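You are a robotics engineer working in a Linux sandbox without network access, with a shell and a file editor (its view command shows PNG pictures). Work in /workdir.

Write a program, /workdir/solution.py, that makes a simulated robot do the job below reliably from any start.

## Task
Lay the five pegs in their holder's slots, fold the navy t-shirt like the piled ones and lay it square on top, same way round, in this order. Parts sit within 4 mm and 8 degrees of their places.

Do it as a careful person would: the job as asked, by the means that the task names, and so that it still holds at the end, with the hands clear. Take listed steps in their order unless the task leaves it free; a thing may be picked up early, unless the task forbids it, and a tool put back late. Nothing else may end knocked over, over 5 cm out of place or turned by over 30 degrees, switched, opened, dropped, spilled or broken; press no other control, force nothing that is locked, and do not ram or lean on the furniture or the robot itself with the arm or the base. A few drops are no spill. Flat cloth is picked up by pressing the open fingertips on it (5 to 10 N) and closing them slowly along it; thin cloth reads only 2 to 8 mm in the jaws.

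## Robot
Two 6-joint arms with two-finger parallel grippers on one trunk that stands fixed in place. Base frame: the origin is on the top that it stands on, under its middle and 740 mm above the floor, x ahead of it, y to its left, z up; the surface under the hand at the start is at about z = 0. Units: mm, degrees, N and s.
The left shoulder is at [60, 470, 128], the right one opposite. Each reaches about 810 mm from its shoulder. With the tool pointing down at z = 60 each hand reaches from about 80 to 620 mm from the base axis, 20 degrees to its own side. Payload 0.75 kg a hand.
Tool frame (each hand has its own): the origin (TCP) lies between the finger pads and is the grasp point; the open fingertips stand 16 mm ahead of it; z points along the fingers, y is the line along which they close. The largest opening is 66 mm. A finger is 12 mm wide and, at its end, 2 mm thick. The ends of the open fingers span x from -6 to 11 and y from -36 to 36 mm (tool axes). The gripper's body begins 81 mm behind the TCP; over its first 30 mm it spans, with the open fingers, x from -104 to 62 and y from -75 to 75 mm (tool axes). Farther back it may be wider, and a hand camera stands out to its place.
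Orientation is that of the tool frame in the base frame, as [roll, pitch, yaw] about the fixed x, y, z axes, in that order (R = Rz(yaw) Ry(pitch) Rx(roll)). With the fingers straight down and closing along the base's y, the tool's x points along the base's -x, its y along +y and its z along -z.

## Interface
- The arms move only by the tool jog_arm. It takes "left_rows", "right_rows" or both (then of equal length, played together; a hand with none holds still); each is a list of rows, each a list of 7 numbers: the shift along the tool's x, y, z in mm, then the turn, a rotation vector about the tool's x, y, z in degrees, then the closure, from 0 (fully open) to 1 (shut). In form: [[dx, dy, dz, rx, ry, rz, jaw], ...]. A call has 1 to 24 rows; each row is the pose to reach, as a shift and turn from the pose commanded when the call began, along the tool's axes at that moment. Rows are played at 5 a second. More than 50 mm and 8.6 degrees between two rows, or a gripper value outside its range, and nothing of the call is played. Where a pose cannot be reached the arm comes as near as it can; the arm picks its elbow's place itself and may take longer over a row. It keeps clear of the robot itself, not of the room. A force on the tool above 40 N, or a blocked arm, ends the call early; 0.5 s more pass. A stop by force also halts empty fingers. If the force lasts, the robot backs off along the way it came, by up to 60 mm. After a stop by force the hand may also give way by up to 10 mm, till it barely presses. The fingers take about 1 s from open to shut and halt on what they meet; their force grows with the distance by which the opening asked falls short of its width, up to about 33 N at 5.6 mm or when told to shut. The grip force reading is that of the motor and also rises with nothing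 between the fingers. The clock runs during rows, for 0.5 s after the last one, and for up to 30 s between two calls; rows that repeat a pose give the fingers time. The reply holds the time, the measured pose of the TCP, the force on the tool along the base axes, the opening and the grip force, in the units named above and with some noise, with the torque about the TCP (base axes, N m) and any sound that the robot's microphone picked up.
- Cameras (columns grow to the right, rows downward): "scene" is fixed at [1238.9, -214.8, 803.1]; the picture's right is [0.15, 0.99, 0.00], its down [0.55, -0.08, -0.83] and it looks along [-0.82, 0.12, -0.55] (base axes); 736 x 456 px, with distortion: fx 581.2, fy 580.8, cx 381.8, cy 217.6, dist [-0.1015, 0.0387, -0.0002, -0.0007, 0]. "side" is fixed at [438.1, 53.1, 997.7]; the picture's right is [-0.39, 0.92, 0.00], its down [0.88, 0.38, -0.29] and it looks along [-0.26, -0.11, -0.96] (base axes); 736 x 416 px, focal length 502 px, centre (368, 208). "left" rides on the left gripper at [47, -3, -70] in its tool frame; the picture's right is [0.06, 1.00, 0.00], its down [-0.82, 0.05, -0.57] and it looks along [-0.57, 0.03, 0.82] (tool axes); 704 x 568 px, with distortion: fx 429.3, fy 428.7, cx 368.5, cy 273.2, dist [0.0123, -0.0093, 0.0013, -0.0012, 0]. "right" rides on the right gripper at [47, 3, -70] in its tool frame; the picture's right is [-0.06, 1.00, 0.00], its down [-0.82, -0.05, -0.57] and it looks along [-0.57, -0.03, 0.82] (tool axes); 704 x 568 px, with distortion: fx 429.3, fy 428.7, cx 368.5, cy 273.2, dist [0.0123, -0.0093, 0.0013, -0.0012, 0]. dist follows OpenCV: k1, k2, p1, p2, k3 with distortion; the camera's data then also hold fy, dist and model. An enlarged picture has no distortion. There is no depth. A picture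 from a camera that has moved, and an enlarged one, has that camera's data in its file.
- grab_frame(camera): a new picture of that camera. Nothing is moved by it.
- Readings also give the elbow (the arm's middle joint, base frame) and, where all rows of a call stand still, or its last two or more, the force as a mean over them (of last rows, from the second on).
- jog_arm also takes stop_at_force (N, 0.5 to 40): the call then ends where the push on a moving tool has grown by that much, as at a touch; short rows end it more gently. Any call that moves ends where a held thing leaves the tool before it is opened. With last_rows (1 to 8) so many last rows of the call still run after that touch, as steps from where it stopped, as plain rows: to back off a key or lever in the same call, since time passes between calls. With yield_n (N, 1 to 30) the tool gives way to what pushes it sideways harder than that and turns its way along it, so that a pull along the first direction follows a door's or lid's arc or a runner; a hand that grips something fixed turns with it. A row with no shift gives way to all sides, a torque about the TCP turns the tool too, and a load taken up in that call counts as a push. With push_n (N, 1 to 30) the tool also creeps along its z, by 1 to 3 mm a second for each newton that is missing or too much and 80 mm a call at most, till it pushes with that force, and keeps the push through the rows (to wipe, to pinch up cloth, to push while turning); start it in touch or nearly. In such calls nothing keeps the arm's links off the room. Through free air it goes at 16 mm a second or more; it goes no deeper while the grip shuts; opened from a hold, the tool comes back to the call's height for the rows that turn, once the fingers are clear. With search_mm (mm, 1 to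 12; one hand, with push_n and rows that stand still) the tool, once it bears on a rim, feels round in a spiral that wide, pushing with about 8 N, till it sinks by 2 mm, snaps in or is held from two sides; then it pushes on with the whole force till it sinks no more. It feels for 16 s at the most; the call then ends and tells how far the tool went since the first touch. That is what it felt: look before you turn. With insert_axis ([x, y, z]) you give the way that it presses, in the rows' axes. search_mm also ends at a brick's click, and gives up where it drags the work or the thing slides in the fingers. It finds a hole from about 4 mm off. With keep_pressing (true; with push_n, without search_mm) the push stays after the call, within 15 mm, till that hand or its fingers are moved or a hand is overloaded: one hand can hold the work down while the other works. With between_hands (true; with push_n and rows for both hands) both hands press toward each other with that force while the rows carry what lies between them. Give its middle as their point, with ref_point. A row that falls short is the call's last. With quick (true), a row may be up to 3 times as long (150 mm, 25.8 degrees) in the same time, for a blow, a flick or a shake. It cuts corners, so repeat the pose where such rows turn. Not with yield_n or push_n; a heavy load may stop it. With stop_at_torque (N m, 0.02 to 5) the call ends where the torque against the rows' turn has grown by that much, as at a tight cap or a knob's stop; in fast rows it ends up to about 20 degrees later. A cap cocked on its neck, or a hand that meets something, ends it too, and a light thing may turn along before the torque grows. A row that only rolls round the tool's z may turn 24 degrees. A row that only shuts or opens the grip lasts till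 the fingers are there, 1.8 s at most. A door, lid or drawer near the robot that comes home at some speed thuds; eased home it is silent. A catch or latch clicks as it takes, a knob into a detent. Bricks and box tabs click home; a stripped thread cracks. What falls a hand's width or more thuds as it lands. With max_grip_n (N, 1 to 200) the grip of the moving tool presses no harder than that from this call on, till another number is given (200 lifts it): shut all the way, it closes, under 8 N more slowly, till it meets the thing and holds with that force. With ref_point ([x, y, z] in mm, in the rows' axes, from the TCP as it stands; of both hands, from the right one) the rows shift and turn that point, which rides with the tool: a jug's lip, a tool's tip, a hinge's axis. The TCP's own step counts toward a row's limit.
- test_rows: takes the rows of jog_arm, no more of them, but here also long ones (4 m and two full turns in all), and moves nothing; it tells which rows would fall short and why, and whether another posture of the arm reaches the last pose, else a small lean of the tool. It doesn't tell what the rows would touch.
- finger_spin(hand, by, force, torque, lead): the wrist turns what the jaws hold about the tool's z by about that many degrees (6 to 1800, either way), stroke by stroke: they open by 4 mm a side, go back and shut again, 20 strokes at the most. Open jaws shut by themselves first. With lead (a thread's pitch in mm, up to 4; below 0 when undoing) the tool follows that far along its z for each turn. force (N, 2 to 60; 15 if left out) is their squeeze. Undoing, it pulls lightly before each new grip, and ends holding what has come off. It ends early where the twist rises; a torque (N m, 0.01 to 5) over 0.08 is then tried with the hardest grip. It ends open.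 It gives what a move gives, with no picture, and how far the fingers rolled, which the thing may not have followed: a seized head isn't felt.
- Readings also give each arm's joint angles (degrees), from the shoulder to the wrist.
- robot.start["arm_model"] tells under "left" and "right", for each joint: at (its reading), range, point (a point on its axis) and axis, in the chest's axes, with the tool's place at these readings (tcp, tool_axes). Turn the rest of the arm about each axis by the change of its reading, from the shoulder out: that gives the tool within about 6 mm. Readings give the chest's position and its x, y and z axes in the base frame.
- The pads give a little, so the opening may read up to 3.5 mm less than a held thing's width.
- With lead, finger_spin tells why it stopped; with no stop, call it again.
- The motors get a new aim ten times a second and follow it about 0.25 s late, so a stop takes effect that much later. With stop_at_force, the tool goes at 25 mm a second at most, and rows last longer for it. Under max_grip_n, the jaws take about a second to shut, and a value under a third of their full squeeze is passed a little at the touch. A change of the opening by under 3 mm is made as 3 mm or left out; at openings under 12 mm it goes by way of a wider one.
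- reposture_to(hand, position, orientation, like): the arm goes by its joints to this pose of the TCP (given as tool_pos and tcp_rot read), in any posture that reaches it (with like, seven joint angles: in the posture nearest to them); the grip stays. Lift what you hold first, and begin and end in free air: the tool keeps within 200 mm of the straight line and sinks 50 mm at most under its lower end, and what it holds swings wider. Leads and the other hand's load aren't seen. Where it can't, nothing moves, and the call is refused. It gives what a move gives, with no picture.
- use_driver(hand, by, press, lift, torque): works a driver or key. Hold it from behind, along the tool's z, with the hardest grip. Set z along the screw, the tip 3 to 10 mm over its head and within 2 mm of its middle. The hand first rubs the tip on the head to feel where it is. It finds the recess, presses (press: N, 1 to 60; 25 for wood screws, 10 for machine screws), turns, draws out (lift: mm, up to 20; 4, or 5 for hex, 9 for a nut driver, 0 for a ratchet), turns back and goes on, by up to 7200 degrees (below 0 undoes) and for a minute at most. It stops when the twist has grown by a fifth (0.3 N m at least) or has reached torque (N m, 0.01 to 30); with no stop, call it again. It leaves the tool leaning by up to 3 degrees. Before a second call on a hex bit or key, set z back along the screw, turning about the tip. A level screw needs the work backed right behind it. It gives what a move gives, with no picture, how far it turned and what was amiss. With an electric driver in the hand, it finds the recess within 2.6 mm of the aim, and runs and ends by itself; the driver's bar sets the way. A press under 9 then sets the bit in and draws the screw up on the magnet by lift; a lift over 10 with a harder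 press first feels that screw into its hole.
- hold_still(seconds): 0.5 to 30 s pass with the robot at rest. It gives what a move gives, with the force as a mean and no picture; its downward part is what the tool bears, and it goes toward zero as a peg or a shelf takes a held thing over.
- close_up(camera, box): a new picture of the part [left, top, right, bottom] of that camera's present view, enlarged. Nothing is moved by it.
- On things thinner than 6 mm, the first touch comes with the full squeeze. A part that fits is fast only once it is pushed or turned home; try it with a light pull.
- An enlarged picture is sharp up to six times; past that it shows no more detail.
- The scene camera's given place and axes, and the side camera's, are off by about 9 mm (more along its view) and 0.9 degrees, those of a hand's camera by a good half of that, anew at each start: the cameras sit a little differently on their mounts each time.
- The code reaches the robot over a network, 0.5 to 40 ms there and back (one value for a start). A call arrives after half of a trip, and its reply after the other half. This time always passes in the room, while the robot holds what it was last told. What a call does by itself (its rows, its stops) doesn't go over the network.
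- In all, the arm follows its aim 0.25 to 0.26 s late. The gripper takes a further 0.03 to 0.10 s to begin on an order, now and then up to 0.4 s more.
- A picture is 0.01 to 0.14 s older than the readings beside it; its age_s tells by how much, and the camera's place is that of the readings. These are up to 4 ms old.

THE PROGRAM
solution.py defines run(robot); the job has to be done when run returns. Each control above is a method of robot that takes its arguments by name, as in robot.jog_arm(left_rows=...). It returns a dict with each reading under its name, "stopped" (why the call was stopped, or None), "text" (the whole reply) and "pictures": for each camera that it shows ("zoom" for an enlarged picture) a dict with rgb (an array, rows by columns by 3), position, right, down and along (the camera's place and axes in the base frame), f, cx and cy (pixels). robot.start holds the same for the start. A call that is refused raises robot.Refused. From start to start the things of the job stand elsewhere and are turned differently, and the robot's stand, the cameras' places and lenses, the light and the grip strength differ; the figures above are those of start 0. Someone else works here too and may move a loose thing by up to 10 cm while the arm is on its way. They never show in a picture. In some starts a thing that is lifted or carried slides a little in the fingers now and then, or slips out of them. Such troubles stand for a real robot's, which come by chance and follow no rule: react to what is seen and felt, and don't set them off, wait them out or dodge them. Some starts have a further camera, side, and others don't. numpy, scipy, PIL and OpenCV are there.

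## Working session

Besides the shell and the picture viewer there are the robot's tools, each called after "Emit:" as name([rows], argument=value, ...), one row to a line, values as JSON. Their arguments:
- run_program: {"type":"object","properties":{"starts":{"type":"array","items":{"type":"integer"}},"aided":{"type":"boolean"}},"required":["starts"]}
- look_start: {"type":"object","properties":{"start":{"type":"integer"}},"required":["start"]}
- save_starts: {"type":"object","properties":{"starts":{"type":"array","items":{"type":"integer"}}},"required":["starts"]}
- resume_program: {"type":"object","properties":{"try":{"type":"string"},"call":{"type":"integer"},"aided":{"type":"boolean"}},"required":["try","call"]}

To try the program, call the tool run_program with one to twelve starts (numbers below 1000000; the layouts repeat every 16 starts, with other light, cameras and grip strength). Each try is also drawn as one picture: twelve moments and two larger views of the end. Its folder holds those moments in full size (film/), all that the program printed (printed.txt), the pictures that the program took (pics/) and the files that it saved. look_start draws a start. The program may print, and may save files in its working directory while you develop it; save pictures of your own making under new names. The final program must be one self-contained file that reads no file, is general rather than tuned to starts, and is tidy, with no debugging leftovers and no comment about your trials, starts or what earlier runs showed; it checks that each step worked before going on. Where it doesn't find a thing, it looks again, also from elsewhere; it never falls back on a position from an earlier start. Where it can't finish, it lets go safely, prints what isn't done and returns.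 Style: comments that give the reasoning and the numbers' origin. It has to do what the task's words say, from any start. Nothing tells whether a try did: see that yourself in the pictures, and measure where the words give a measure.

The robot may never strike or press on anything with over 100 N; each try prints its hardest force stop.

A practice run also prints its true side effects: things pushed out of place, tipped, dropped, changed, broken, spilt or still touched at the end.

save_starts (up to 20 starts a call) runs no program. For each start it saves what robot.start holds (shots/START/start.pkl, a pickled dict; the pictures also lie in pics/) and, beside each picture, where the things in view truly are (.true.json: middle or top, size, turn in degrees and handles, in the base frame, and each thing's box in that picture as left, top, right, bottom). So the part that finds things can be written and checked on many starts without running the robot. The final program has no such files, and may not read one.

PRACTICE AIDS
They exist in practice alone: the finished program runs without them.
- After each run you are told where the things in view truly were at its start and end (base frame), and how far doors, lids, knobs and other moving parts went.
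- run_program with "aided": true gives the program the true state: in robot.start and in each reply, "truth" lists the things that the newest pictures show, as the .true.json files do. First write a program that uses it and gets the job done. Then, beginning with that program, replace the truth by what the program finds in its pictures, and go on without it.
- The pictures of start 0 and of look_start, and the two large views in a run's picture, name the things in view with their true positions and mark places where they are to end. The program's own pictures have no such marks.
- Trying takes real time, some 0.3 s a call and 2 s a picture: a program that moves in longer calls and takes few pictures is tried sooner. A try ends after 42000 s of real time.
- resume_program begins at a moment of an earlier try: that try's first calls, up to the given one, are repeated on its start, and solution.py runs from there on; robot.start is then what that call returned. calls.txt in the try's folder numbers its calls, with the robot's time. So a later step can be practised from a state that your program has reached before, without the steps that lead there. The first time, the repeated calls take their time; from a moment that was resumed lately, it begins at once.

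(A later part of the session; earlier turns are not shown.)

View /workdir/v/a.png

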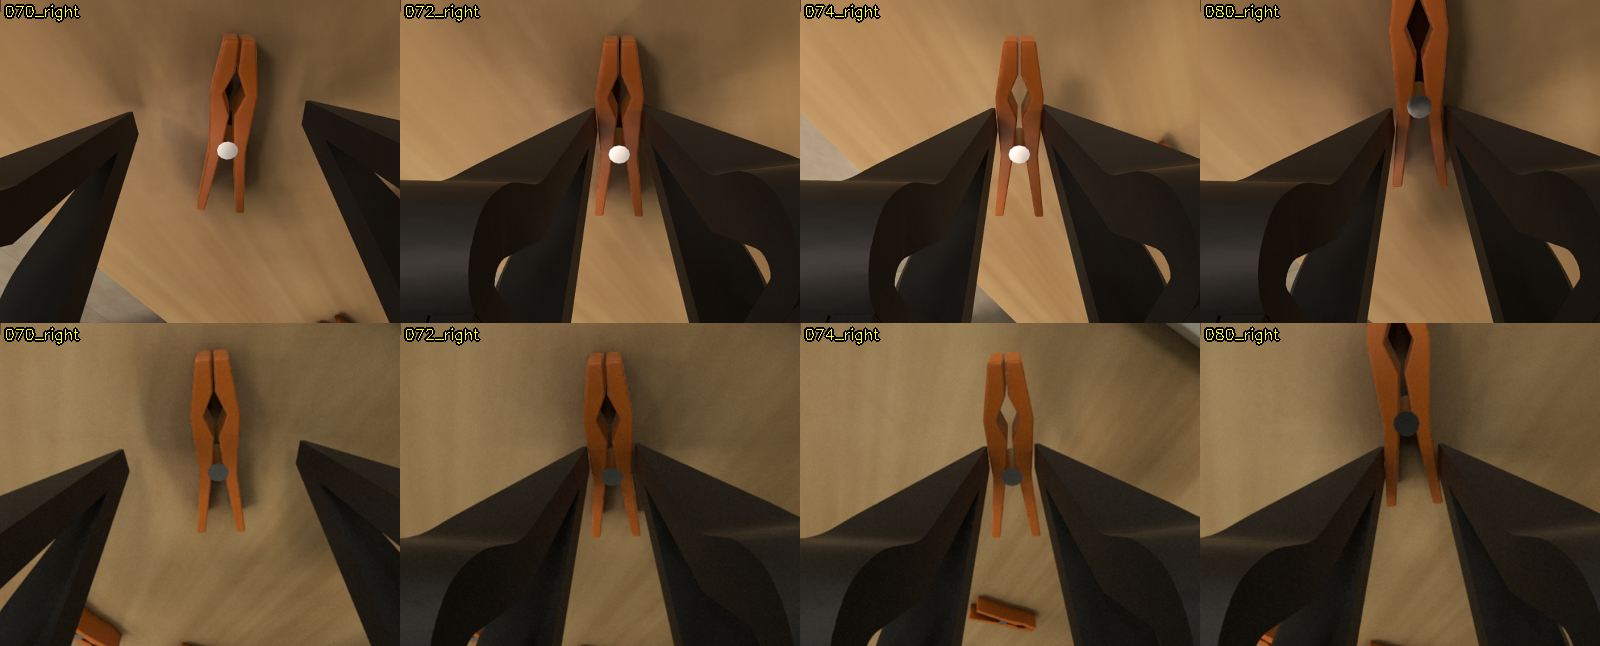

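```bash
cd /workdir; ls; ls src exp tools runs; cat src/x_base.py
```

```text
exp
pics
runs
shots
solution.py
src
start0
tools
v
exp:
c1.py
e1.py
e2.py
e3.py
m1.py

runs:
002_start13
003_start13
004_start0
004_start10
004_start13
004_start7
005_start0
006_start0
007_start0
008_start0
008_start3
008_start5
008_start8
009_start0
009_start7

src:
x_base.py

tools:
cal1.py
cal2.py
cal3.py
fing.py
last.sh
mont.py
ortho.py
import numpy as np, cv2, time, pickle, json
from scipy.spatial.transform import Rotation as Rot, Slerp
np.set_printoptions(precision=1, suppress=True, linewidth=200)
DOWN=np.diag([-1.,1,-1])
def rz(a): return Rot.from_euler('z',a,degrees=True).as_matrix()
def rv(v): return Rot.from_rotvec(np.asarray(v,float),degrees=True).as_matrix()
def tool(yaw=0,lean=0,toward=0):
    """fingers down, turned by yaw, then leaned so that the fingers point toward the compass angle"""
    t=np.radians(toward)
    return rv(lean*np.array([np.sin(t),-np.cos(t),0]))@rz(yaw)@DOWN
LOG=open('log.txt','w',buffering=1)
def print(*a): LOG.write(' '.join(map(str,a))+'\n')
class Bot:
    def __init__(s,robot):
        s.robot=robot; s.r=robot.start; s.cmd={}; s.jaw={}; s.n=0; s.t0=time.time(); s.truth=robot.start.get('truth')
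        for h in ('left','right'):
            p,R=s.pose(h); s.cmd[h]=(p+[0,0,6],R); s.jaw[h]=0. if s.r[h+'_grip_width']>20 else 1.
    def pose(s,h): return np.array(s.r[h+'_tool_pos'],float),Rot.from_euler('xyz',s.r[h+'_tcp_rot'],degrees=True).as_matrix()
    def save(s): pickle.dump((s.cmd,s.jaw),open('state.pkl','wb'))
    def load(s,run): s.cmd,s.jaw=pickle.load(open(f'/workdir/runs/{run}/state.pkl','rb'))
    def corners(s): return np.array(s.thing('navy t-shirt')['own_corners']+[s.thing('navy t-shirt')['neck']])
    def move(s,left=None,right=None,step=45,turn=8,**kw):
        """each: list of (pos,R,jaw) waypoints (None keeps)"""
        ways={h:(w if isinstance(w,list) else [w]) for h,w in (('left',left),('right',right)) if w is not None}
        n=max(len(w) for w in ways.values())
        seq={h:[] for h in ways}; cur={h:(*s.cmd[h],s.jaw[h]) for h in ways}
        for i in range(n):
            nxt={}; k=1
            for h,w in ways.items():
                t=w[i] if i<len(w) else (None,None,None)
                t=tuple(t)+(None,)*(3-len(t))
                nxt[h]=tuple(c if v is None else (np.array(v,float) if j<2 else v) for j,(c,v) in enumerate(zip(cur[h],t)))
                k=max(k,int(np.ceil(np.linalg.norm(nxt[h][0]-cur[h][0])/step)),int(np.ceil(np.degrees(Rot.from_matrix(cur[h][1].T@nxt[h][1]).magnitude())/turn)))
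                if len(t)>3: k=max(k,t[3])
            for h in ways:
                a,b=cur[h],nxt[h]; w=Rot.from_matrix(a[1].T@b[1]).as_rotvec()
                for j in range(1,k+1):
                    u=j/k; seq[h].append((a[0]+u*(b[0]-a[0]),a[1]@Rot.from_rotvec(u*w).as_matrix(),a[2]+u*(b[2]-a[2])))
            cur={h:nxt[h][:3] for h in ways}
        N=len(next(iter(seq.values())))
        for i in range(0,N,20):
            args={}
            for h in ways:
                p,R=s.cmd[h]
                args[h+'_rows']=[[*map(float,R.T@(q-p)),*map(float,Rot.from_matrix(R.T@Q).as_rotvec(degrees=True)),float(np.clip(j,0,1))] for q,Q,j in seq[h][i:i+20]]
            s.r=s.robot.jog_arm(**args,**kw); s.n+=1
            for h in ways:
                q,Q,j=seq[h][i:i+20][-1]; s.cmd[h]=(q,Q); s.jaw[h]=j
            extra=[l for l in s.r['text'].split('\n') if not l.startswith(('clock','left_','right_','chest','left joints','right joints'))]
            if s.r['stopped'] or extra: print('   STOP',s.r['stopped'],extra)
            if s.r['stopped'] or 'push_n' in kw:
                for h in ways: s.cmd[h]=(s.pose(h)[0]+[0,0,4],s.cmd[h][1])
                if s.r['stopped']: break
        for h in ways: s.show(h)
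        return s.r
    def show(s,h):
        p,R=s.pose(h); c,C=s.cmd[h]
        print(f"#{s.n} t={s.r['clock']} w={time.time()-s.t0:.0f} {h[0]} p={p} err={p-c} rot={Rot.from_matrix(R@C.T).as_rotvec(degrees=True)} F={np.array(s.r[h+'_ft_force'])} w={s.r[h+'_grip_width']} g={s.r[h+'_finger_force']}")
    def snap(s,*cams):
        out=[]
        for c in cams:
            r=s.robot.grab_frame(camera=c); s.n+=1; out.append(r['pictures'][c])
            if r.get('truth'): s.truth=r['truth']
        t=s.thing('navy t-shirt')
        if t: print('   shirt',t.get('own_corners'),t.get('neck'),t.get('lies_open'),t.get('top_z'))
        return out
    def thing(s,name):
        for t in s.truth or []:
            if t['name']==name: return t
SH={'left':np.array([60.,470,128]),'right':np.array([60.,-470,128])}
def azim(h,p): d=np.asarray(p)[:2]-SH[h][:2]; return np.degrees(np.arctan2(d[1],d[0]))
def wrap(a): return (a+180)%360-180
def radial(h,p,lean=0,yaw=None,lim=580):
    a=azim(h,p)
    for l in np.arange(lean,125,2.):
        R=tool(a if yaw is None else yaw,l,a)
        w=np.asarray(p)-199.7*R[:,2]-SH[h]; d=np.linalg.norm(w)
        if d<lim:
            el=np.degrees(np.arctan2(w[2],np.hypot(*w[:2]))); fore=90-el+np.degrees(np.arccos(d/606))
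            if 180-l-fore<120: return R
    return R
def level(h,p,yaw,lim=580):
    """closing line level and across yaw; leaned about it as far as needed"""
    a=azim(h,p); yaw=a+(yaw-a+90)%180-90
    for l in np.arange(0,60,2.):
        R=tool(yaw,l,yaw)
        if np.linalg.norm(np.asarray(p)-199.7*R[:,2]-SH[h])<lim: break
    return R
def settle(b,h,p,R=None,tol=2.5):
    for i in range(2):
        e=np.asarray(p)-b.pose(h)[0]
        if np.linalg.norm(e)<tol: break
        b.move(**{h:(b.cmd[h][0]+e,None)})
def pinch(b,h,p,yaw,z=0,opening=45,push=7,look=True):
    R=level(h,[p[0],p[1],z+70],yaw); tip=np.array([p[0],p[1],z]); t=tip-16*R[:,2]; j=1-opening/66
    b.move(**{h:[(t+[0,0,70],R,j),(t+[0,0,16],R)]})
    e=t+[0,0,14]-b.pose(h)[0]
    b.move(**{h:[(b.cmd[h][0]+e+[0,0,-16],R,j,2)]})
    if look: b.snap(h)
    b.move(**{h:[(None,None,j,2),(None,None,1.,6),(None,None,1.,2)]},push_n=push)
    if look: b.snap(h)
```

View /workdir/start0/pics/000_scene.png

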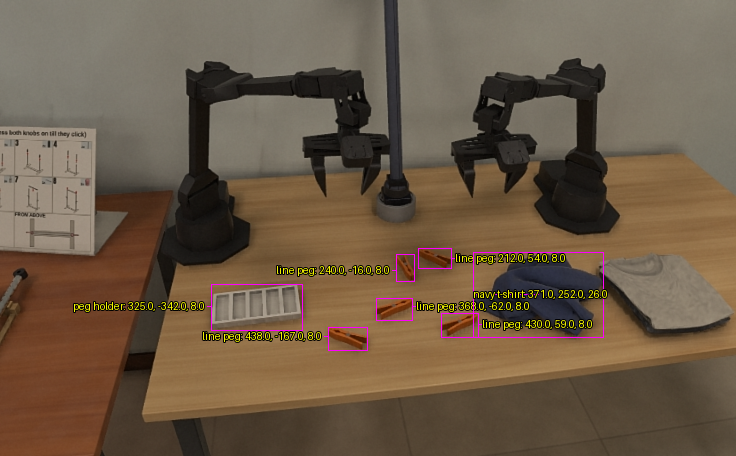

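```bash
cd /workdir; for f in tools/cal1.py tools/cal2.py tools/cal3.py tools/fing.py tools/ortho.py tools/last.sh tools/mont.py; do echo "#### $f"; cat $f; done
```

```text
#### tools/cal1.py
import cv2, numpy as np, pickle, sys
from scipy.spatial.transform import Rotation as Rot
from scipy.optimize import least_squares
from scipy.ndimage import map_coordinates
np.set_printoptions(precision=2,suppress=True,linewidth=200)
def rz(a): return Rot.from_euler('z',a,degrees=True).as_matrix()
def proj(p,pos,R,P):
    c=(P-pos)@R; x=c[...,0]/c[...,2]; y=c[...,1]/c[...,2]
    k1,k2,p1,p2,k3=p['dist']; r=x*x+y*y; g=1+k1*r+k2*r*r
    x,y=x*g+2*p1*x*y+p2*(r+2*x*x), y*g+p1*(r+2*y*y)+2*p2*x*y
    return np.stack([p['f']*x+p['cx'],p['fy']*y+p['cy']],-1)
def camR(p): return Rot.from_matrix(np.column_stack([p['right'],p['down'],p['along']])).as_matrix()
def holder_edges(L=80,W=26,P=34):
    pts=[];nrm=[]
    def rect(cy,a,b,s):
        for t in np.linspace(-a+4,a-4,9):
            for g in(-1,1): pts.append([t,cy+g*b,15]); nrm.append([0,g*s,0])
        for t in np.linspace(-b+4,b-4,3 if s<0 else 17):
            for g in(-1,1): pts.append([g*a,cy+t,15]); nrm.append([g*s,0,0])
    rect(0,46,88,1)
    for i in range(-2,3): rect(i*P,L/2,W/2,-1)
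    return np.array(pts,float),np.array(nrm,float)
def measure(p,pos,R,P,N,rng):
    B=cv2.GaussianBlur(p['rgb'][...,2].astype('f4'),(0,0),.7)
    u=proj(p,pos,R,P); t=proj(p,pos,R,P+np.cross(N,[0,0,1]))-u; n=np.stack([t[:,1],-t[:,0]],1); n/=np.linalg.norm(n,axis=1)[:,None]
    n*=np.sign(((proj(p,pos,R,P+N)-u)*n).sum(1))[:,None]
    s=np.arange(-rng,rng+.1,.25); q=u[:,None]+s[None,:,None]*n[:,None]
    v=map_coordinates(B,[q[...,1],q[...,0]],order=1,cval=np.nan); g=-np.gradient(v,axis=1)*4
    g=cv2.GaussianBlur(np.nan_to_num(g),(5,1),0)
    k=g.argmax(1); m=g.max(1); top=np.nanpercentile(v[:,:4],70)
    ok=(m>.03*top)&(k>0)&(k<len(s)-1)&~np.isnan(v).any(1)&(np.nanmax(v,1)>.75*top)
    return u+s[k][:,None]*n,n,ok
def masks(p):
    im=cv2.GaussianBlur(p['rgb'].astype('f4'),(0,0),.8)+4; a=np.log(im[...,0]/im[...,1]); b=np.log(im[...,2]/im[...,0])
    w=(b<-.5)&(im[...,1]>60); a0=np.median(a[w]); b0=np.median(b[w])
    return (a>a0+.22)&(im[...,0]>45),(b>b0+.33)&(im[...,1]>55)
PEG=np.array([[-38,11.5],[-3,7.5],[20,8.4],[38,4.9]]); PEG=np.vstack([PEG,PEG[::-1]*[1,-1]])
def holder_pose(p,h):
    c=np.array(h['centre'])*[1,1,0]; Q=rz(h['yaw']); P,N=holder_edges(); P=P@Q.T+c; N=N@Q.T
    pos=np.array(p['position']); R=camR(p)
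    B=cv2.GaussianBlur(p['rgb'][...,2].astype('f4'),(0,0),1.5)
    # coarse: turn the camera till the rims are brightest
    u1=proj(p,pos,R,P-2.5*N); u2=proj(p,pos,R,P+2.5*N); best=(-1e9,)
    if (u1.min(0)<-30).any() or (u1.max(0)>[734,600]).any(): return
    m=u1.mean(0)
    for a in np.radians(np.arange(-6,6.1,1.5)):
      for sc in (.96,1,1.04):
        M=sc*np.array([[np.cos(a),-np.sin(a)],[np.sin(a),np.cos(a)]]); K=np.zeros((900,1000),'f4')
        v1=(u1-m)@M.T+m; v2=(u2-m)@M.T+m
        sh=np.stack(np.meshgrid(np.arange(-44,45,2),np.arange(-44,45,2)),-1).reshape(-1,1,2)
        def at(v): 
            q=(v+sh).round().astype(int); return B[q[...,1].clip(0,567),q[...,0].clip(0,703)]
        sco=np.clip(at(v1)-at(v2),-20,20).mean(1); k=sco.argmax()
        if sco[k]>best[0]: best=(sco[k],v1+sh[k])
    def un(x): return pos+x[:3],Rot.from_rotvec(x[3:],degrees=True).as_matrix()@R
    x=least_squares(lambda x:np.r_[(proj(p,*un(x),P-2.5*N)-best[1]).ravel(),x[:3]*3],np.zeros(6)).x
    for rng in(5,4,3,2,2):
        e,n,ok=measure(p,*un(x),P,N,rng)
        if ok.sum()<90: return
        r=least_squares(lambda x:((proj(p,*un(x),P)-e)*n).sum(1)[ok],x,loss='cauchy',f_scale=.5); x=r.x
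    return x,P[ok],e[ok],n[ok],np.median(abs(r.fun)),ok
if __name__=='__main__':
  for st in (0,5,8,3):
    D,T,AM=pickle.load(open(f'runs/008_start{st}/data.pkl','rb')); h=[t for t in T if t['name']=='peg holder'][0]; out=[]
    for k,(hand,p,r,cmd) in enumerate(D):
        if hand=='scene': continue
        o=holder_pose(p,h)
        if o and o[4]<.45 and len(o[1])>120:
            x=o[0]; tcp=np.array(r[hand+'_tool_pos']); dR=Rot.from_rotvec(x[3:],degrees=True).as_matrix(); dt=p['position']+x[:3]+dR@(tcp-p['position'])-tcp
            Rt=Rot.from_euler('xyz',r[hand+'_tcp_rot'],degrees=True).as_matrix()
            if st in(0,5): print(st,k,hand[0],len(o[1]),round(o[4],2),'dTCP',dt.round(0),'rot tool',(Rt.T@x[3:]).round(1),np.round(r[hand+'_joint angles']))
            out.append((k,hand,o))
    pickle.dump(out,open(f'v/hp{st}.pkl','wb'))
#### tools/cal2.py
import sys; sys.path.insert(0,'tools')
from cal1 import *
def fk(m,q):
    R=np.eye(3); t=np.zeros(3); A=[];Pp=[]
    for j in (0,1,3,4,5,6):
        a=np.array(m['axis'][j]); a/=np.linalg.norm(a); p=np.array(m['point'][j])+[0,0,128]
        A.append(R@a); Pp.append(R@p+t); Q=Rot.from_rotvec(a*(q[j]-m['at'][j]),degrees=True).as_matrix()
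        t=t+R@(p-Q@p); R=R@Q
    return np.array(A),np.array(Pp),R@(np.array(m['tcp'])+[0,0,128])+t,R@np.array(m['tool_axes']).T
def feats(A,Pp,tcp,Rt):
    g=np.array([0,0,-1.]); com=[(Pp[1]+Pp[2])/2,(Pp[2]+Pp[4])/2,tcp-130*Rt[:,2]-15*Rt[:,0]]; ms=[.8,.8,.9]
    tau=np.zeros(6)
    for j in range(1,6):
        for c,m,first in zip(com,ms,(1,2,5)):
            if j<=first: tau[j]+=m*9.8e-3*np.cross(c-Pp[j],g)@A[j]
    return tau
if __name__=='__main__':
 for st in (0,5,8,3):
  D,T,AM=pickle.load(open(f'runs/008_start{st}/data.pkl','rb')); out=pickle.load(open(f'v/hp{st}.pkl','rb'))
  h=[t for t in T if t['name']=='peg holder'][0]; hc=np.array(h['centre'])*[1,1,0]
  for hand in ('right','left'):
    obs=[]
    for k,hd,o in out:
        if hd!=hand: continue
        _,p,r,cmd=D[k]; A,Pp,tcp,Rt=fk(AM[hand],r[hand+'_joint angles']); tr=np.array(r[hand+'_tool_pos']); Rr=Rot.from_euler('xyz',r[hand+'_tcp_rot'],degrees=True).as_matrix()
        dq=np.sign(np.array(r[hand+'_joint angles'])-np.array((D[k-1][2] or r)[hand+'_joint angles']))[[0,1,3,4,5,6]]
        obs.append((p,A,Pp,tr,Rr,feats(A,Pp,tcp,Rt),o,tcp-tr,dq))
    if len(obs)<8: continue
    print(st,hand,len(obs),'fk-read',np.abs([o[7] for o in obs]).max(0))
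    for name,sig in (('off+cam',dict()),('+sag',dict(sag=1)),('+sag+base',dict(sag=1,base=1)),('+sag+play',dict(sag=1,play=1)),('+sag+dirplay',dict(sag=1,dp=1)),('all',dict(sag=1,play=1,base=1,dp=1))):
        S=np.r_[[3]*6,[3]*3,[.5]*3,[sig.get('sag',1e-4)*v for v in (1e-3,.5,.5,2,2,1e-3)],[sig.get('base',1e-4)*v for v in(8,8,8,1,1,1e-3)],[sig.get('play',1e-4)]*6,[sig.get('dp',1e-4)]*6,.3,.3,.3]
        def cam(x,o):
            p,A,Pp,tr,Rr,tau=o[:6]; d=x[:6]+x[12:18]*tau+x[24:30]*np.tanh(tau/.05)+x[30:36]*o[8]
            pos=np.array(p['position'])+Rr@x[6:9]; R=Rot.from_rotvec(Rr@x[9:12],degrees=True).as_matrix()@camR(p)
            for j in range(5,-1,-1):
                Q=Rot.from_rotvec(A[j]*d[j],degrees=True).as_matrix(); pos=Pp[j]+Q@(pos-Pp[j]); R=Q@R
            Q=Rot.from_rotvec(x[21:24],degrees=True).as_matrix()
            return Pp[0]+Q@(pos-Pp[0])+x[18:21],Q@R
        def res(z):
            x=z*S; r=[]
            for o in obs:
                _,P,e,n,_,_=o[6]; P=(P-hc)@rz(x[38]).T+hc+[x[36],x[37],0]
                r.append(((proj(o[0],*cam(x,o),P[::3])-e[::3])*n[::3]).sum(1))
            return np.concatenate(r+[z*3])
        r=least_squares(res,np.zeros(len(S)),loss='soft_l1',f_scale=2); x=r.x*S
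        print('  ',name,'rms px',r.fun[:-len(S)].std().round(2),'off',x[:6].round(1),'cam',x[6:12].round(1),*(['sag',x[12:18].round(1),'base',x[18:23].round(1),'play',x[24:30].round(1),'dp',x[30:36].round(1)] if name=='all' else []))
#### tools/cal3.py
import sys; sys.path.insert(0,'tools')
from cal1 import *
SH={'left':np.array([60.,470,128]),'right':np.array([60.,-470,128])}
L1,L2,L3=305.9,300.,199.7
def ik(h,p,R):
    w=p-L3*R[:,2]-SH[h]; d=np.linalg.norm(w); a=np.arctan2(w[1],w[0]); c=np.arccos(np.clip((d*d-L1*L1-L2*L2)/(2*L1*L2),-1,1))
    b=np.arctan2(np.hypot(*w[:2]),w[2])-np.arctan2(L2*np.sin(c),L1+L2*np.cos(c))
    e=Rot.from_matrix(Rot.from_euler('ZY',[a,b+c]).as_matrix().T@R).as_euler('ZYZ')
    return np.degrees(np.r_[a,b,c,e])
print([np.round(pickle.load(open(f'shots/{i}/start.pkl','rb'))['right_tcp_rot'],1).tolist() for i in range(0,16,2)])
for st in (0,5,8):
  D,T,AM=pickle.load(open(f'runs/008_start{st}/data.pkl','rb')); s0=pickle.load(open(f'shots/{st}/start.pkl','rb'))
  for h in ('right','left'):
    R0=Rot.from_euler('xyz',s0[h+'_tcp_rot'],degrees=True).as_matrix(); p0=np.array(s0[h+'_tool_pos'])+[0,0,6]; G=np.diag([-1.,1,-1])@R0.T
    Q=[];C=[]
    for hand,p,r,cmd in D:
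        if hand!=h: continue
        Q.append(ik(h,np.array(r[h+'_tool_pos']),Rot.from_euler('xyz',r[h+'_tcp_rot'],degrees=True).as_matrix())); C.append(ik(h,p0+G@(cmd[0]-p0),G@cmd[1])); J=r[h+'_joint angles']
    Q=np.array(Q);C=np.array(C); E=(Q-C); print(st,h,'q',Q[-1],J)
    if st==0:
        for q,e,d in list(zip(Q[1:],E[1:],np.diff(C,axis=0)))[:9]: print(q.round(0),e,np.sign(d))
#### tools/fing.py
import sys; sys.path.insert(0,'tools')
from cal1 import *
def corners(rgb):
    g=cv2.resize(rgb[...,0][110:380,110:620].astype('f4'),None,fx=4,fy=4,interpolation=cv2.INTER_CUBIC); g=cv2.GaussianBlur(g,(0,0),2)
    m=(g<(np.percentile(g,3)+np.median(g[:400]))/2).astype('u1'); n,l=cv2.connectedComponents(m); out=[]
    for s,col in((1,10),(-1,-10)):
        k=np.bincount(l[:,col][l[:,col]>0]).argmax(); y,x=np.nonzero(l==k); P=(np.c_[x,y]+.5)/4-.5+110
        out+=[P[(P@[s*.8,-.6]).argmax()],P[(P@[s,.12]).argmax()]]
    return np.array(out)
MOUNT={'left':([47,-3,-70],[[.06,1,0],[-.82,.05,-.57],[-.57,.03,.82]])}
rows=[]
for st in (0,5,8,3):
  D,T,AM=pickle.load(open(f'runs/008_start{st}/data.pkl','rb'))
  for h in('left','right'):
    ds=[d for d in D if d[0]==h]; m=np.median([d[1]['rgb'] for d in ds],0); c=corners(m); p,r=ds[0][1:3]
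    Rt=Rot.from_euler('xyz',r[h+'_tcp_rot'],degrees=True).as_matrix(); pos=Rt.T@(p['position']-r[h+'_tool_pos']); R=Rt.T@camR(p); w=r[h+'_grip_width']
    F=lambda a,b:np.array([[a,-w/2,16],[b,-w/2,16],[a,w/2,16],[b,w/2,16]])
    s=least_squares(lambda x:(proj(p,pos+x[:3],R,F(x[3]-5,-5))-c).ravel(),[0,0,0,10.])
    print(st,h,pos,w,'cam shift, width',s.x,'res',abs(s.fun).max().round(1))
print(R.round(4))
X=[]
for i in range(16):
  d=pickle.load(open(f'shots/{i}/start.pkl','rb'))
  for h in('left','right'):
    p=d['pictures'][h]; r=d
    try: c=corners(p['rgb'])
    except Exception: continue
    Rt=Rot.from_euler('xyz',r[h+'_tcp_rot'],degrees=True).as_matrix(); pos=Rt.T@(p['position']-r[h+'_tool_pos']); R=Rt.T@camR(p); w=r[h+'_grip_width']
    s=least_squares(lambda x:(proj(p,pos+x[:3],R,F(x[3]-5,-5))-c).ravel(),[0,0,0,10.])
    if abs(s.fun).max()<4 and abs(s.x[:3]).max()<15: X.append(s.x)
X=np.array(X); print(len(X),X.mean(0),X.std(0))
#### tools/ortho.py
import cv2, numpy as np, json, pickle
def project(p,P):
    d=P-np.array(p['position']); z=d@np.array(p['along']); x=d@np.array(p['right'])/z; y=d@np.array(p['down'])/z
    if 'dist' in p:
        k1,k2,p1,p2,k3=p['dist']; r=x*x+y*y; g=1+k1*r+k2*r*r
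        x,y=x*g+2*p1*x*y+p2*(r+2*x*x), y*g+p1*(r+2*y*y)+2*p2*x*y
    u=p['f']*x+p['cx']; v=p.get('fy',p['f'])*y+p['cy']
    return np.where(z>0,u,-1),np.where(z>0,v,-1)
def ortho(p,im,x0=-200,x1=700,y0=-700,y1=900,s=4,z=0):
    X,Y=np.meshgrid(np.arange(x0,x1,s),np.arange(y0,y1,s),indexing='ij')
    u,v=project(p,np.dstack([X,Y,np.full(X.shape,z)]).astype(float))
    return cv2.remap(im,u.astype('f4'),v.astype('f4'),cv2.INTER_LINEAR)
def load(f):
    return json.load(open(f[:-4]+'.json')),cv2.imread(f)
#### tools/last.sh
#!/bin/bash
# log and montage of the newest run
cd /workdir; date; d=${1:-$(ls -d runs/* | tail -1)}; echo $d; cut -c1-170 $d/log.txt; rm -f v/a.png; tools/mont.py v/a.png ${COLS:-3} ${W:-520} $(ls $d/pics/*.png | grep -v /000_ | grep -E "${PAT:-.}")
#### tools/mont.py
#!/usr/bin/env python3
"""mont.py out cols width files..."""
import sys, cv2, numpy as np, os
def mont(ims, cols, w, labels=None):
    out=[]
    for k,im in enumerate(ims):
        im=cv2.resize(im,(w,int(round(im.shape[0]*w/im.shape[1]))),interpolation=cv2.INTER_AREA)
        if labels: cv2.putText(im,labels[k],(4,16),0,0.5,(0,0,0),3); cv2.putText(im,labels[k],(4,16),0,0.5,(0,255,255),1)
        out.append(im)
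    rows=[]
    for i in range(0,len(out),cols):
        r=out[i:i+cols]; h=max(x.shape[0] for x in r)
        R=np.zeros((h,w*cols,3),np.uint8)
        for j,x in enumerate(r): R[:x.shape[0],j*w:(j+1)*w]=x
        rows.append(R)
    return np.vstack(rows)
if __name__=='__main__':
    fs=sys.argv[4:]
    cv2.imwrite(sys.argv[1],mont([cv2.imread(f) for f in fs],int(sys.argv[2]),int(sys.argv[3]),[os.path.basename(f)[:-4] for f in fs]))
```

```bash
cd /workdir; for f in exp/*.py; do echo "#### $f"; cat $f; done; cat shots/0/pics/000_scene.true.json | head -c 3500; ls shots/0 shots/0/pics runs/007_start0 runs/007_start0/pics
```

```text
#### exp/c1.py
def run(robot):
    b=Bot(robot); rng=np.random.default_rng(1); D=[]
    T=robot.start['truth']; pts=np.array([t['centre'] for t in T if t['name'] in('line peg','peg holder')]); hold=np.array(b.thing('peg holder')['centre']); mid=pts.mean(0)
    def shot(h):
        p=b.snap(h)[0]; D.append((h,p,{k:v for k,v in b.r.items() if k not in('pictures','text')},b.cmd[h]))
    b.move(left=([300,450,330],tool(0,20,0)),right=([300,-450,330],tool(0,20,0)))
    D.append(('scene',b.snap('scene')[0],None,None))
    for h in ('right','left'):
        n=0
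        while n<(22 if h=='right' else 12):
            aim=(hold if n%2==0 and h=='right' else mid)+rng.normal(0,25,3)*[1,1,0]
            yaw=azim(h,aim)+rng.uniform(-100,100); R=rv([*rng.normal(0,14,2),0])@tool(yaw,rng.uniform(-20,10),yaw)
            along=R@np.array([-.45,0,.89]); dist=rng.uniform(220,420)
            p=aim-along*dist-R@[47,0,-70]; w=p-199.7*R[:,2]-SH[h]
            if not 250<np.linalg.norm(w)<580 or p[2]<130 or np.hypot(p[0],p[1])<220 or p[0]<170 or np.hypot(*w[:2])<180: continue
            el=np.degrees(np.arctan2(w[2],np.hypot(*w[:2]))); fore=90-el+np.degrees(np.arccos(np.linalg.norm(w)/606))
            if np.degrees(np.arccos(R[2,2]))-fore>110: continue
            b.move(**{h:(p,R)}); shot(h); n+=1
        b.move(**{h:([300,450*(1 if h=='left' else -1),330],tool(0,20,0))})
    for c in (hold,pts[1],pts[2]):
        R=tool(azim('right',c),-35,azim('right',c)); cam=np.array([c[0],c[1],260 if c is hold else 170])
        b.move(right=(cam-R@[47,0,-70]+20*R[:,0]*[-1,-1,0],R)); shot('right')
    pickle.dump((D,T,robot.start['arm_model']),open('data.pkl','wb'))
#### exp/e1.py
def run(robot):
    b=Bot(robot)
    c=np.array(b.thing('navy t-shirt')['centre'])
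    b.move(left=([330,20,200],tool(-60)))
    b.snap('left','scene')
    b.move(left=([330,20,45],None))
    b.snap('left','scene')
    b.move(left=(None,None,1.,6))
    b.snap('left')
    b.move(left=([330,20,250],None))
    b.snap('scene','side')
    b.move(left=([330,60,450],tool(-60,45,-60)))
    b.snap('scene','side')
    b.move(left=([330,60,600],tool(-60,90,-60)))
    b.snap('scene','side')
    b.move(right=([330,-350,300],tool(90,45,90)))
    b.snap('right','left','scene')
    b.save()
#### exp/e2.py
def run(robot):
    b=Bot(robot)
    s=b.thing('navy t-shirt'); c=np.array(s['centre']); tip=np.array(s['own_corners'][3])
    d=(c-tip)[:2]; d/=np.linalg.norm(d); g=tip[:2]+22*d
    yaw=np.degrees(np.arctan2(d[1],d[0]))
    h='left' if tip[1]>0 else 'right'; o='right' if h=='left' else 'left'; sg=1 if h=='left' else -1
    b.move(**{h:([g[0],g[1],200],level(h,[*g,200],yaw)),o:([330,-sg*350,280],tool(0))})
    b.snap(h)
    pinch(b,h,g,yaw)
    P=[[c[0],c[1],250],[330,sg*120,500],[330,sg*120,720]]
    b.move(**{h:[(p,radial(h,p,l)) for p,l in zip(P,(20,60,100))],o:([300,-sg*300,250],tool(sg*80,60,sg*80))})
    b.snap('scene',o,'side')
    b.save()
#### exp/e3.py
def run(robot):
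    b=Bot(robot); b.load('004_start0'); b.snap('scene')
    P=[[300,-90,590],[300,-20,480],[300,180,300],[300,400,160]]
    b.move(left=[(p,tool(-65,l,-65)) for p,l in zip(P,(110,90,60,40))],right=([300,-330,250],tool(60,10,60)))
    b.snap('scene','side','right')
    H=b.corners()[1]; d=np.array([300,400])-H[:2]; d=d/np.linalg.norm(d)
    pinch(b,'right',H[:2]+20*d,np.degrees(np.arctan2(d[1],d[0])),look=False,opening=50)
    b.snap('right')
    if b.r['right_grip_width']<.5: return
    b.move(left=[([350,400,300],None),([400,370,400],tool(-70,40,-70))],right=[([350,-100,200],tool(80,20,80)),([400,-140,400],tool(70,40,70))])
    b.snap('scene','side')
    b.move(left=[([450,370,330],None),([250,370,100],tool(-70,20,-70))],right=[([450,-140,330],None),([250,-140,100],tool(70,20,70))])
    b.snap('scene','side')
    b.save()
#### exp/m1.py
L1,L2,L3=305.9,300.,199.7
def ik(h,p,R):
    w=p-L3*R[:,2]-SH[h]; d=np.linalg.norm(w); a=np.arctan2(w[1],w[0]); c=np.arccos(np.clip((d*d-L1*L1-L2*L2)/(2*L1*L2),-1,1))
    b=np.arctan2(np.hypot(*w[:2]),w[2])-np.arctan2(L2*np.sin(c),L1+L2*np.cos(c))
    e=Rot.from_matrix(Rot.from_euler('ZY',[a,b+c]).as_matrix().T@R).as_euler('ZYZ')
    return np.degrees(np.r_[a,b,c,e])
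def run(robot):
    b=Bot(robot); rng=np.random.default_rng(2); h='right'; D=[]
    r=robot.reposture_to(hand=h,position=[320,-300,250],orientation=[180,0,180],like=b.r['right_joint angles']); b.r=r; print(r['text'])
    b.cmd[h]=(np.array([320.,-300,250]),DOWN); b.show(h)
    def rec(tag,prev): D.append((tag,prev,ik(h,*b.cmd[h]),ik(h,*b.pose(h)),b.r['clock']))
    for i in range(24):
        while True:
            p=np.array([rng.uniform(200,500),rng.uniform(-450,-50),rng.uniform(90,250)]); a=azim(h,p); R=tool(a+rng.uniform(-80,80),rng.uniform(0,25),a)
            q=ik(h,p,R)
            if q[2]>25 and q[4]<118: break
        mid=p+rng.normal(0,20,3)*[1,1,.5]; Rm=rv(rng.normal(0,3,3))@R
        b.move(right=[(mid,Rm),(p,R)]); rec('move',ik(h,mid,Rm))
        if i%3==0:
            b.r=robot.hold_still(seconds=1); rec('hold',None)
        if i%3==1:
            rows=[]
            for k,amp in enumerate((1,-.8,.6,-.45,.3,-.15,0)): rows.append((p+amp*np.array([8,8,8]),rv(amp*np.array([1,1,1]))@R))
            b.move(right=rows); rec('dither',None)
    pickle.dump(D,open('data.pkl','wb'))
    pegs=sorted([t for t in robot.start['truth'] if t['name']=='line peg'],key=lambda t:t['centre'][1]); t=pegs[0]; c=np.array(t['centre'])
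    a=azim(h,c); yaw=a+(t['yaw']-a+90)%180-90; R=tool(yaw); free=np.array([200,-330,0.]) if np.hypot(*(c[:2]-[200,-330]))>80 else np.array([350,-450,0.])
    free=np.array([480,-440,0.])
    b.move(right=[(free+[0,0,100],tool(0),.3),(free+[0,0,35],None)])
    for z in range(26,2,-3): b.move(right=(free+[0,0,z],None))
    b.move(right=(free+[0,0,30],None))
    r=robot.jog_arm(right_rows=[[0,0,0,0,0,0,.3]]*3,push_n=7); print(r['text']); b.r=r; b.cmd[h]=(b.pose(h)[0],b.cmd[h][1])
    b.move(right=[(free+[0,0,100],None),(c+[0,0,100],R,0.),(c+[0,0,18],R)]); b.snap(h)
    b.move(right=(None,None,1.)); b.snap(h)
    b.move(right=(c+[0,0,80],R)); b.snap(h)
    b.move(right=(c+[0,0,18],R)); b.move(right=(None,None,0.)); 
    d=np.array([np.cos(np.radians(t['yaw'])),np.sin(np.radians(t['yaw'])),0])
    b.move(right=(c+[0,0,18]-25*d,R)); b.move(right=(None,None,1.)); b.snap(h)
    b.move(right=(None,None,0.)); b.move(right=(c+[0,0,80],R))
{"time_s": 0.0, "things": [{"name": "peg holder", "centre": [325.0, -342.0, 8.0], "size": [92.0, 176.0, 15.0], "yaw": -177.0, "tilt": 0, "foot_top_z": [0.0, 15.0], "box": [211, 284, 302, 330]}, {"name": "line peg", "centre": [430.0, 59.0, 8.0], "size": [76.0, 23.0, 16.0], "yaw": 112.0, "tilt": 0, "foot_top_z": [0.0, 16.0], "box": [441, 313, 478, 337]}, {"name": "line peg", "centre": [368.0, -62.0, 8.0], "size": [76.0, 23.0, 16.0], "yaw": 111.0, "tilt": 0, "foot_top_z": [0.0, 16.0], "box": [376, 298, 412, 320]}, {"name": "line peg", "centre": [438.0, -167.0, 8.0], "size": [76.0, 23.0, 16.0], "yaw": -122.0, "tilt": 0, "foot_top_z": [0.0, 16.0], "box": [328, 327, 367, 350]}, {"name": "line peg", "centre": [212.0, 54.0, 8.0], "size": [76.0, 23.0, 16.0], "yaw": -133.0, "tilt": 0, "foot_top_z": [0.0, 16.0], "box": [418, 248, 451, 268]}, {"name": "line peg",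 "centre": [240.0, -16.0, 8.0], "size": [76.0, 23.0, 16.0], "yaw": 10.0, "tilt": 0, "foot_top_z": [0.0, 16.0], "box": [396, 254, 414, 281]}, {"name": "navy t-shirt", "centre": [371.0, 252.0, 26.0], "corners": [[375.0, 103.0, 8.0], [497.0, 278.0, 5.0], [372.0, 386.0, 30.0], [254.0, 224.0, 3.0]], "top_z": 80.0, "own_corners": [[427.0, 272.0, 6.0], [398.0, 227.0, 2.0], [363.0, 286.0, 1.0], [363.0, 106.0, 7.0]], "lies_open": 0.2, "neck": [329.0, 216.0, 2.0], "box": [473, 252, 603, 337]}]}runs/007_start0:
calls.txt
film
film.png
log.txt
pics
printed.txt
solution.py
state.pkl

runs/007_start0/pics:
014_scene.json
014_scene.png
018_scene.json
018_scene.png
019_side.json
019_side.png
020_right.json
020_right.png
025_right.json
025_right.png
027_scene.json
027_scene.png
028_side.json
028_side.png
030_scene.json
030_scene.png
031_side.json
031_side.png

shots/0:
pics
start.pkl

shots/0/pics:
000_left.json
000_left.png
000_left.true.json
000_right.json
000_right.png
000_right.true.json
000_scene.json
000_scene.png
000_scene.true.json
000_side.json
000_side.png
000_side.true.json
```

```bash
cd /workdir; cat runs/007_start0/log.txt | cut -c1-200; tools/mont.py v/a.png 3 560 runs/007_start0/pics/*.png
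```

```text
   shirt [[343.0, 140.0, 325.0], [356.0, 82.0, 162.0], [307.0, 128.0, 204.0], [324.0, 131.0, 722.0]] [336.0, 32.0, 462.0] 0.13 724.0
#3 t=21.6 w=80 l p=[296.4 399.6 150.5] err=[-3.6 -0.4 -9.5] rot=[-1.3 -0.8  0. ] F=[ 0.8 -0.5  1.7] w=3.1 g=33.2
#3 t=21.6 w=80 r p=[ 298.  -331.3  244. ] err=[-2.  -1.3 -6. ] rot=[ 0.7  0.2 -0.2] F=[-1.4 -1.2 -1.1] w=66.1 g=0.0
   shirt [[250.0, 101.0, 9.0], [363.0, -54.0, 23.0], [268.0, -23.0, 24.0], [303.0, 382.0, 166.0]] [324.0, 208.0, 34.0] 0.37 166.0
#7 t=24.3 w=115 r p=[363.1 -31.8  30.3] err=[ 2.8  2.4 -1.7] rot=[ 0.5 -0.3 -0.3] F=[ 0.4 -0.6  1.9] w=49.3 g=0.0
#8 t=25.2 w=126 r p=[362.2 -33.7  17. ] err=[4.8 2.9 1.3] rot=[ 0.7 -0.7 -0.3] F=[0.2 2.  9.6] w=49.0 g=0.1
   STOP stopped in row 7 (right hand): the held thing left the tool; the commanded pose is now the measured one ['stopped in row 7 (right hand): the held thing left the tool; the commanded pose is now
#9 t=28.5 w=166 r p=[365.3 -33.8  18. ] err=[ 0.  0. -4.] rot=[ 1.1 -1.2 -0.4] F=[ 0.  -0.3  2.5] w=7.3 g=0.0
   shirt [[250.0, 101.0, 9.0], [364.0, -43.0, 30.0], [268.0, -22.0, 25.0], [302.0, 382.0, 165.0]] [319.0, 205.0, 29.0] 0.36 165.0
#11 t=31.1 w=200 l p=[393.4 376.1 389.1] err=[ -6.6   6.1 -10.9] rot=[-1.2  0.1  0.2] F=[-3.3  0.5 -4.6] w=3.1 g=32.7
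#11 t=31.1 w=200 r p=[ 388.  -147.7  385.6] err=[-12.   -7.7 -14.4] rot=[ 0.7 -0.4  0.1] F=[-0.7  1.  -3.3] w=2.1 g=33.2
   shirt [[350.0, 57.0, 203.0], [386.0, -158.0, 386.0], [368.0, 13.0, 49.0], [399.0, 360.0, 403.0]] [368.0, 278.0, 154.0] 0.18 403.0
#14 t=33.5 w=234 l p=[247.9 368.3  92.4] err=[-2.1 -1.7 -7.6] rot=[-1.3 -0.7  0.1] F=[ 2.6 -0.8  1. ] w=3.1 g=33.5
#14 t=33.5 w=234 r p=[ 249.3 -141.5  100.2] err=[-0.7 -1.5  0.2] rot=[ 1.9 -1.6 -0.3] F=[0.9 0.2 0.1] w=2.1 g=33.4
   shirt [[287.0, 53.0, 2.0], [247.0, -147.0, 107.0], [366.0, 13.0, 1.0], [255.0, 349.0, 101.0]] [386.0, 282.0, 4.0] 0.43 112.0
```

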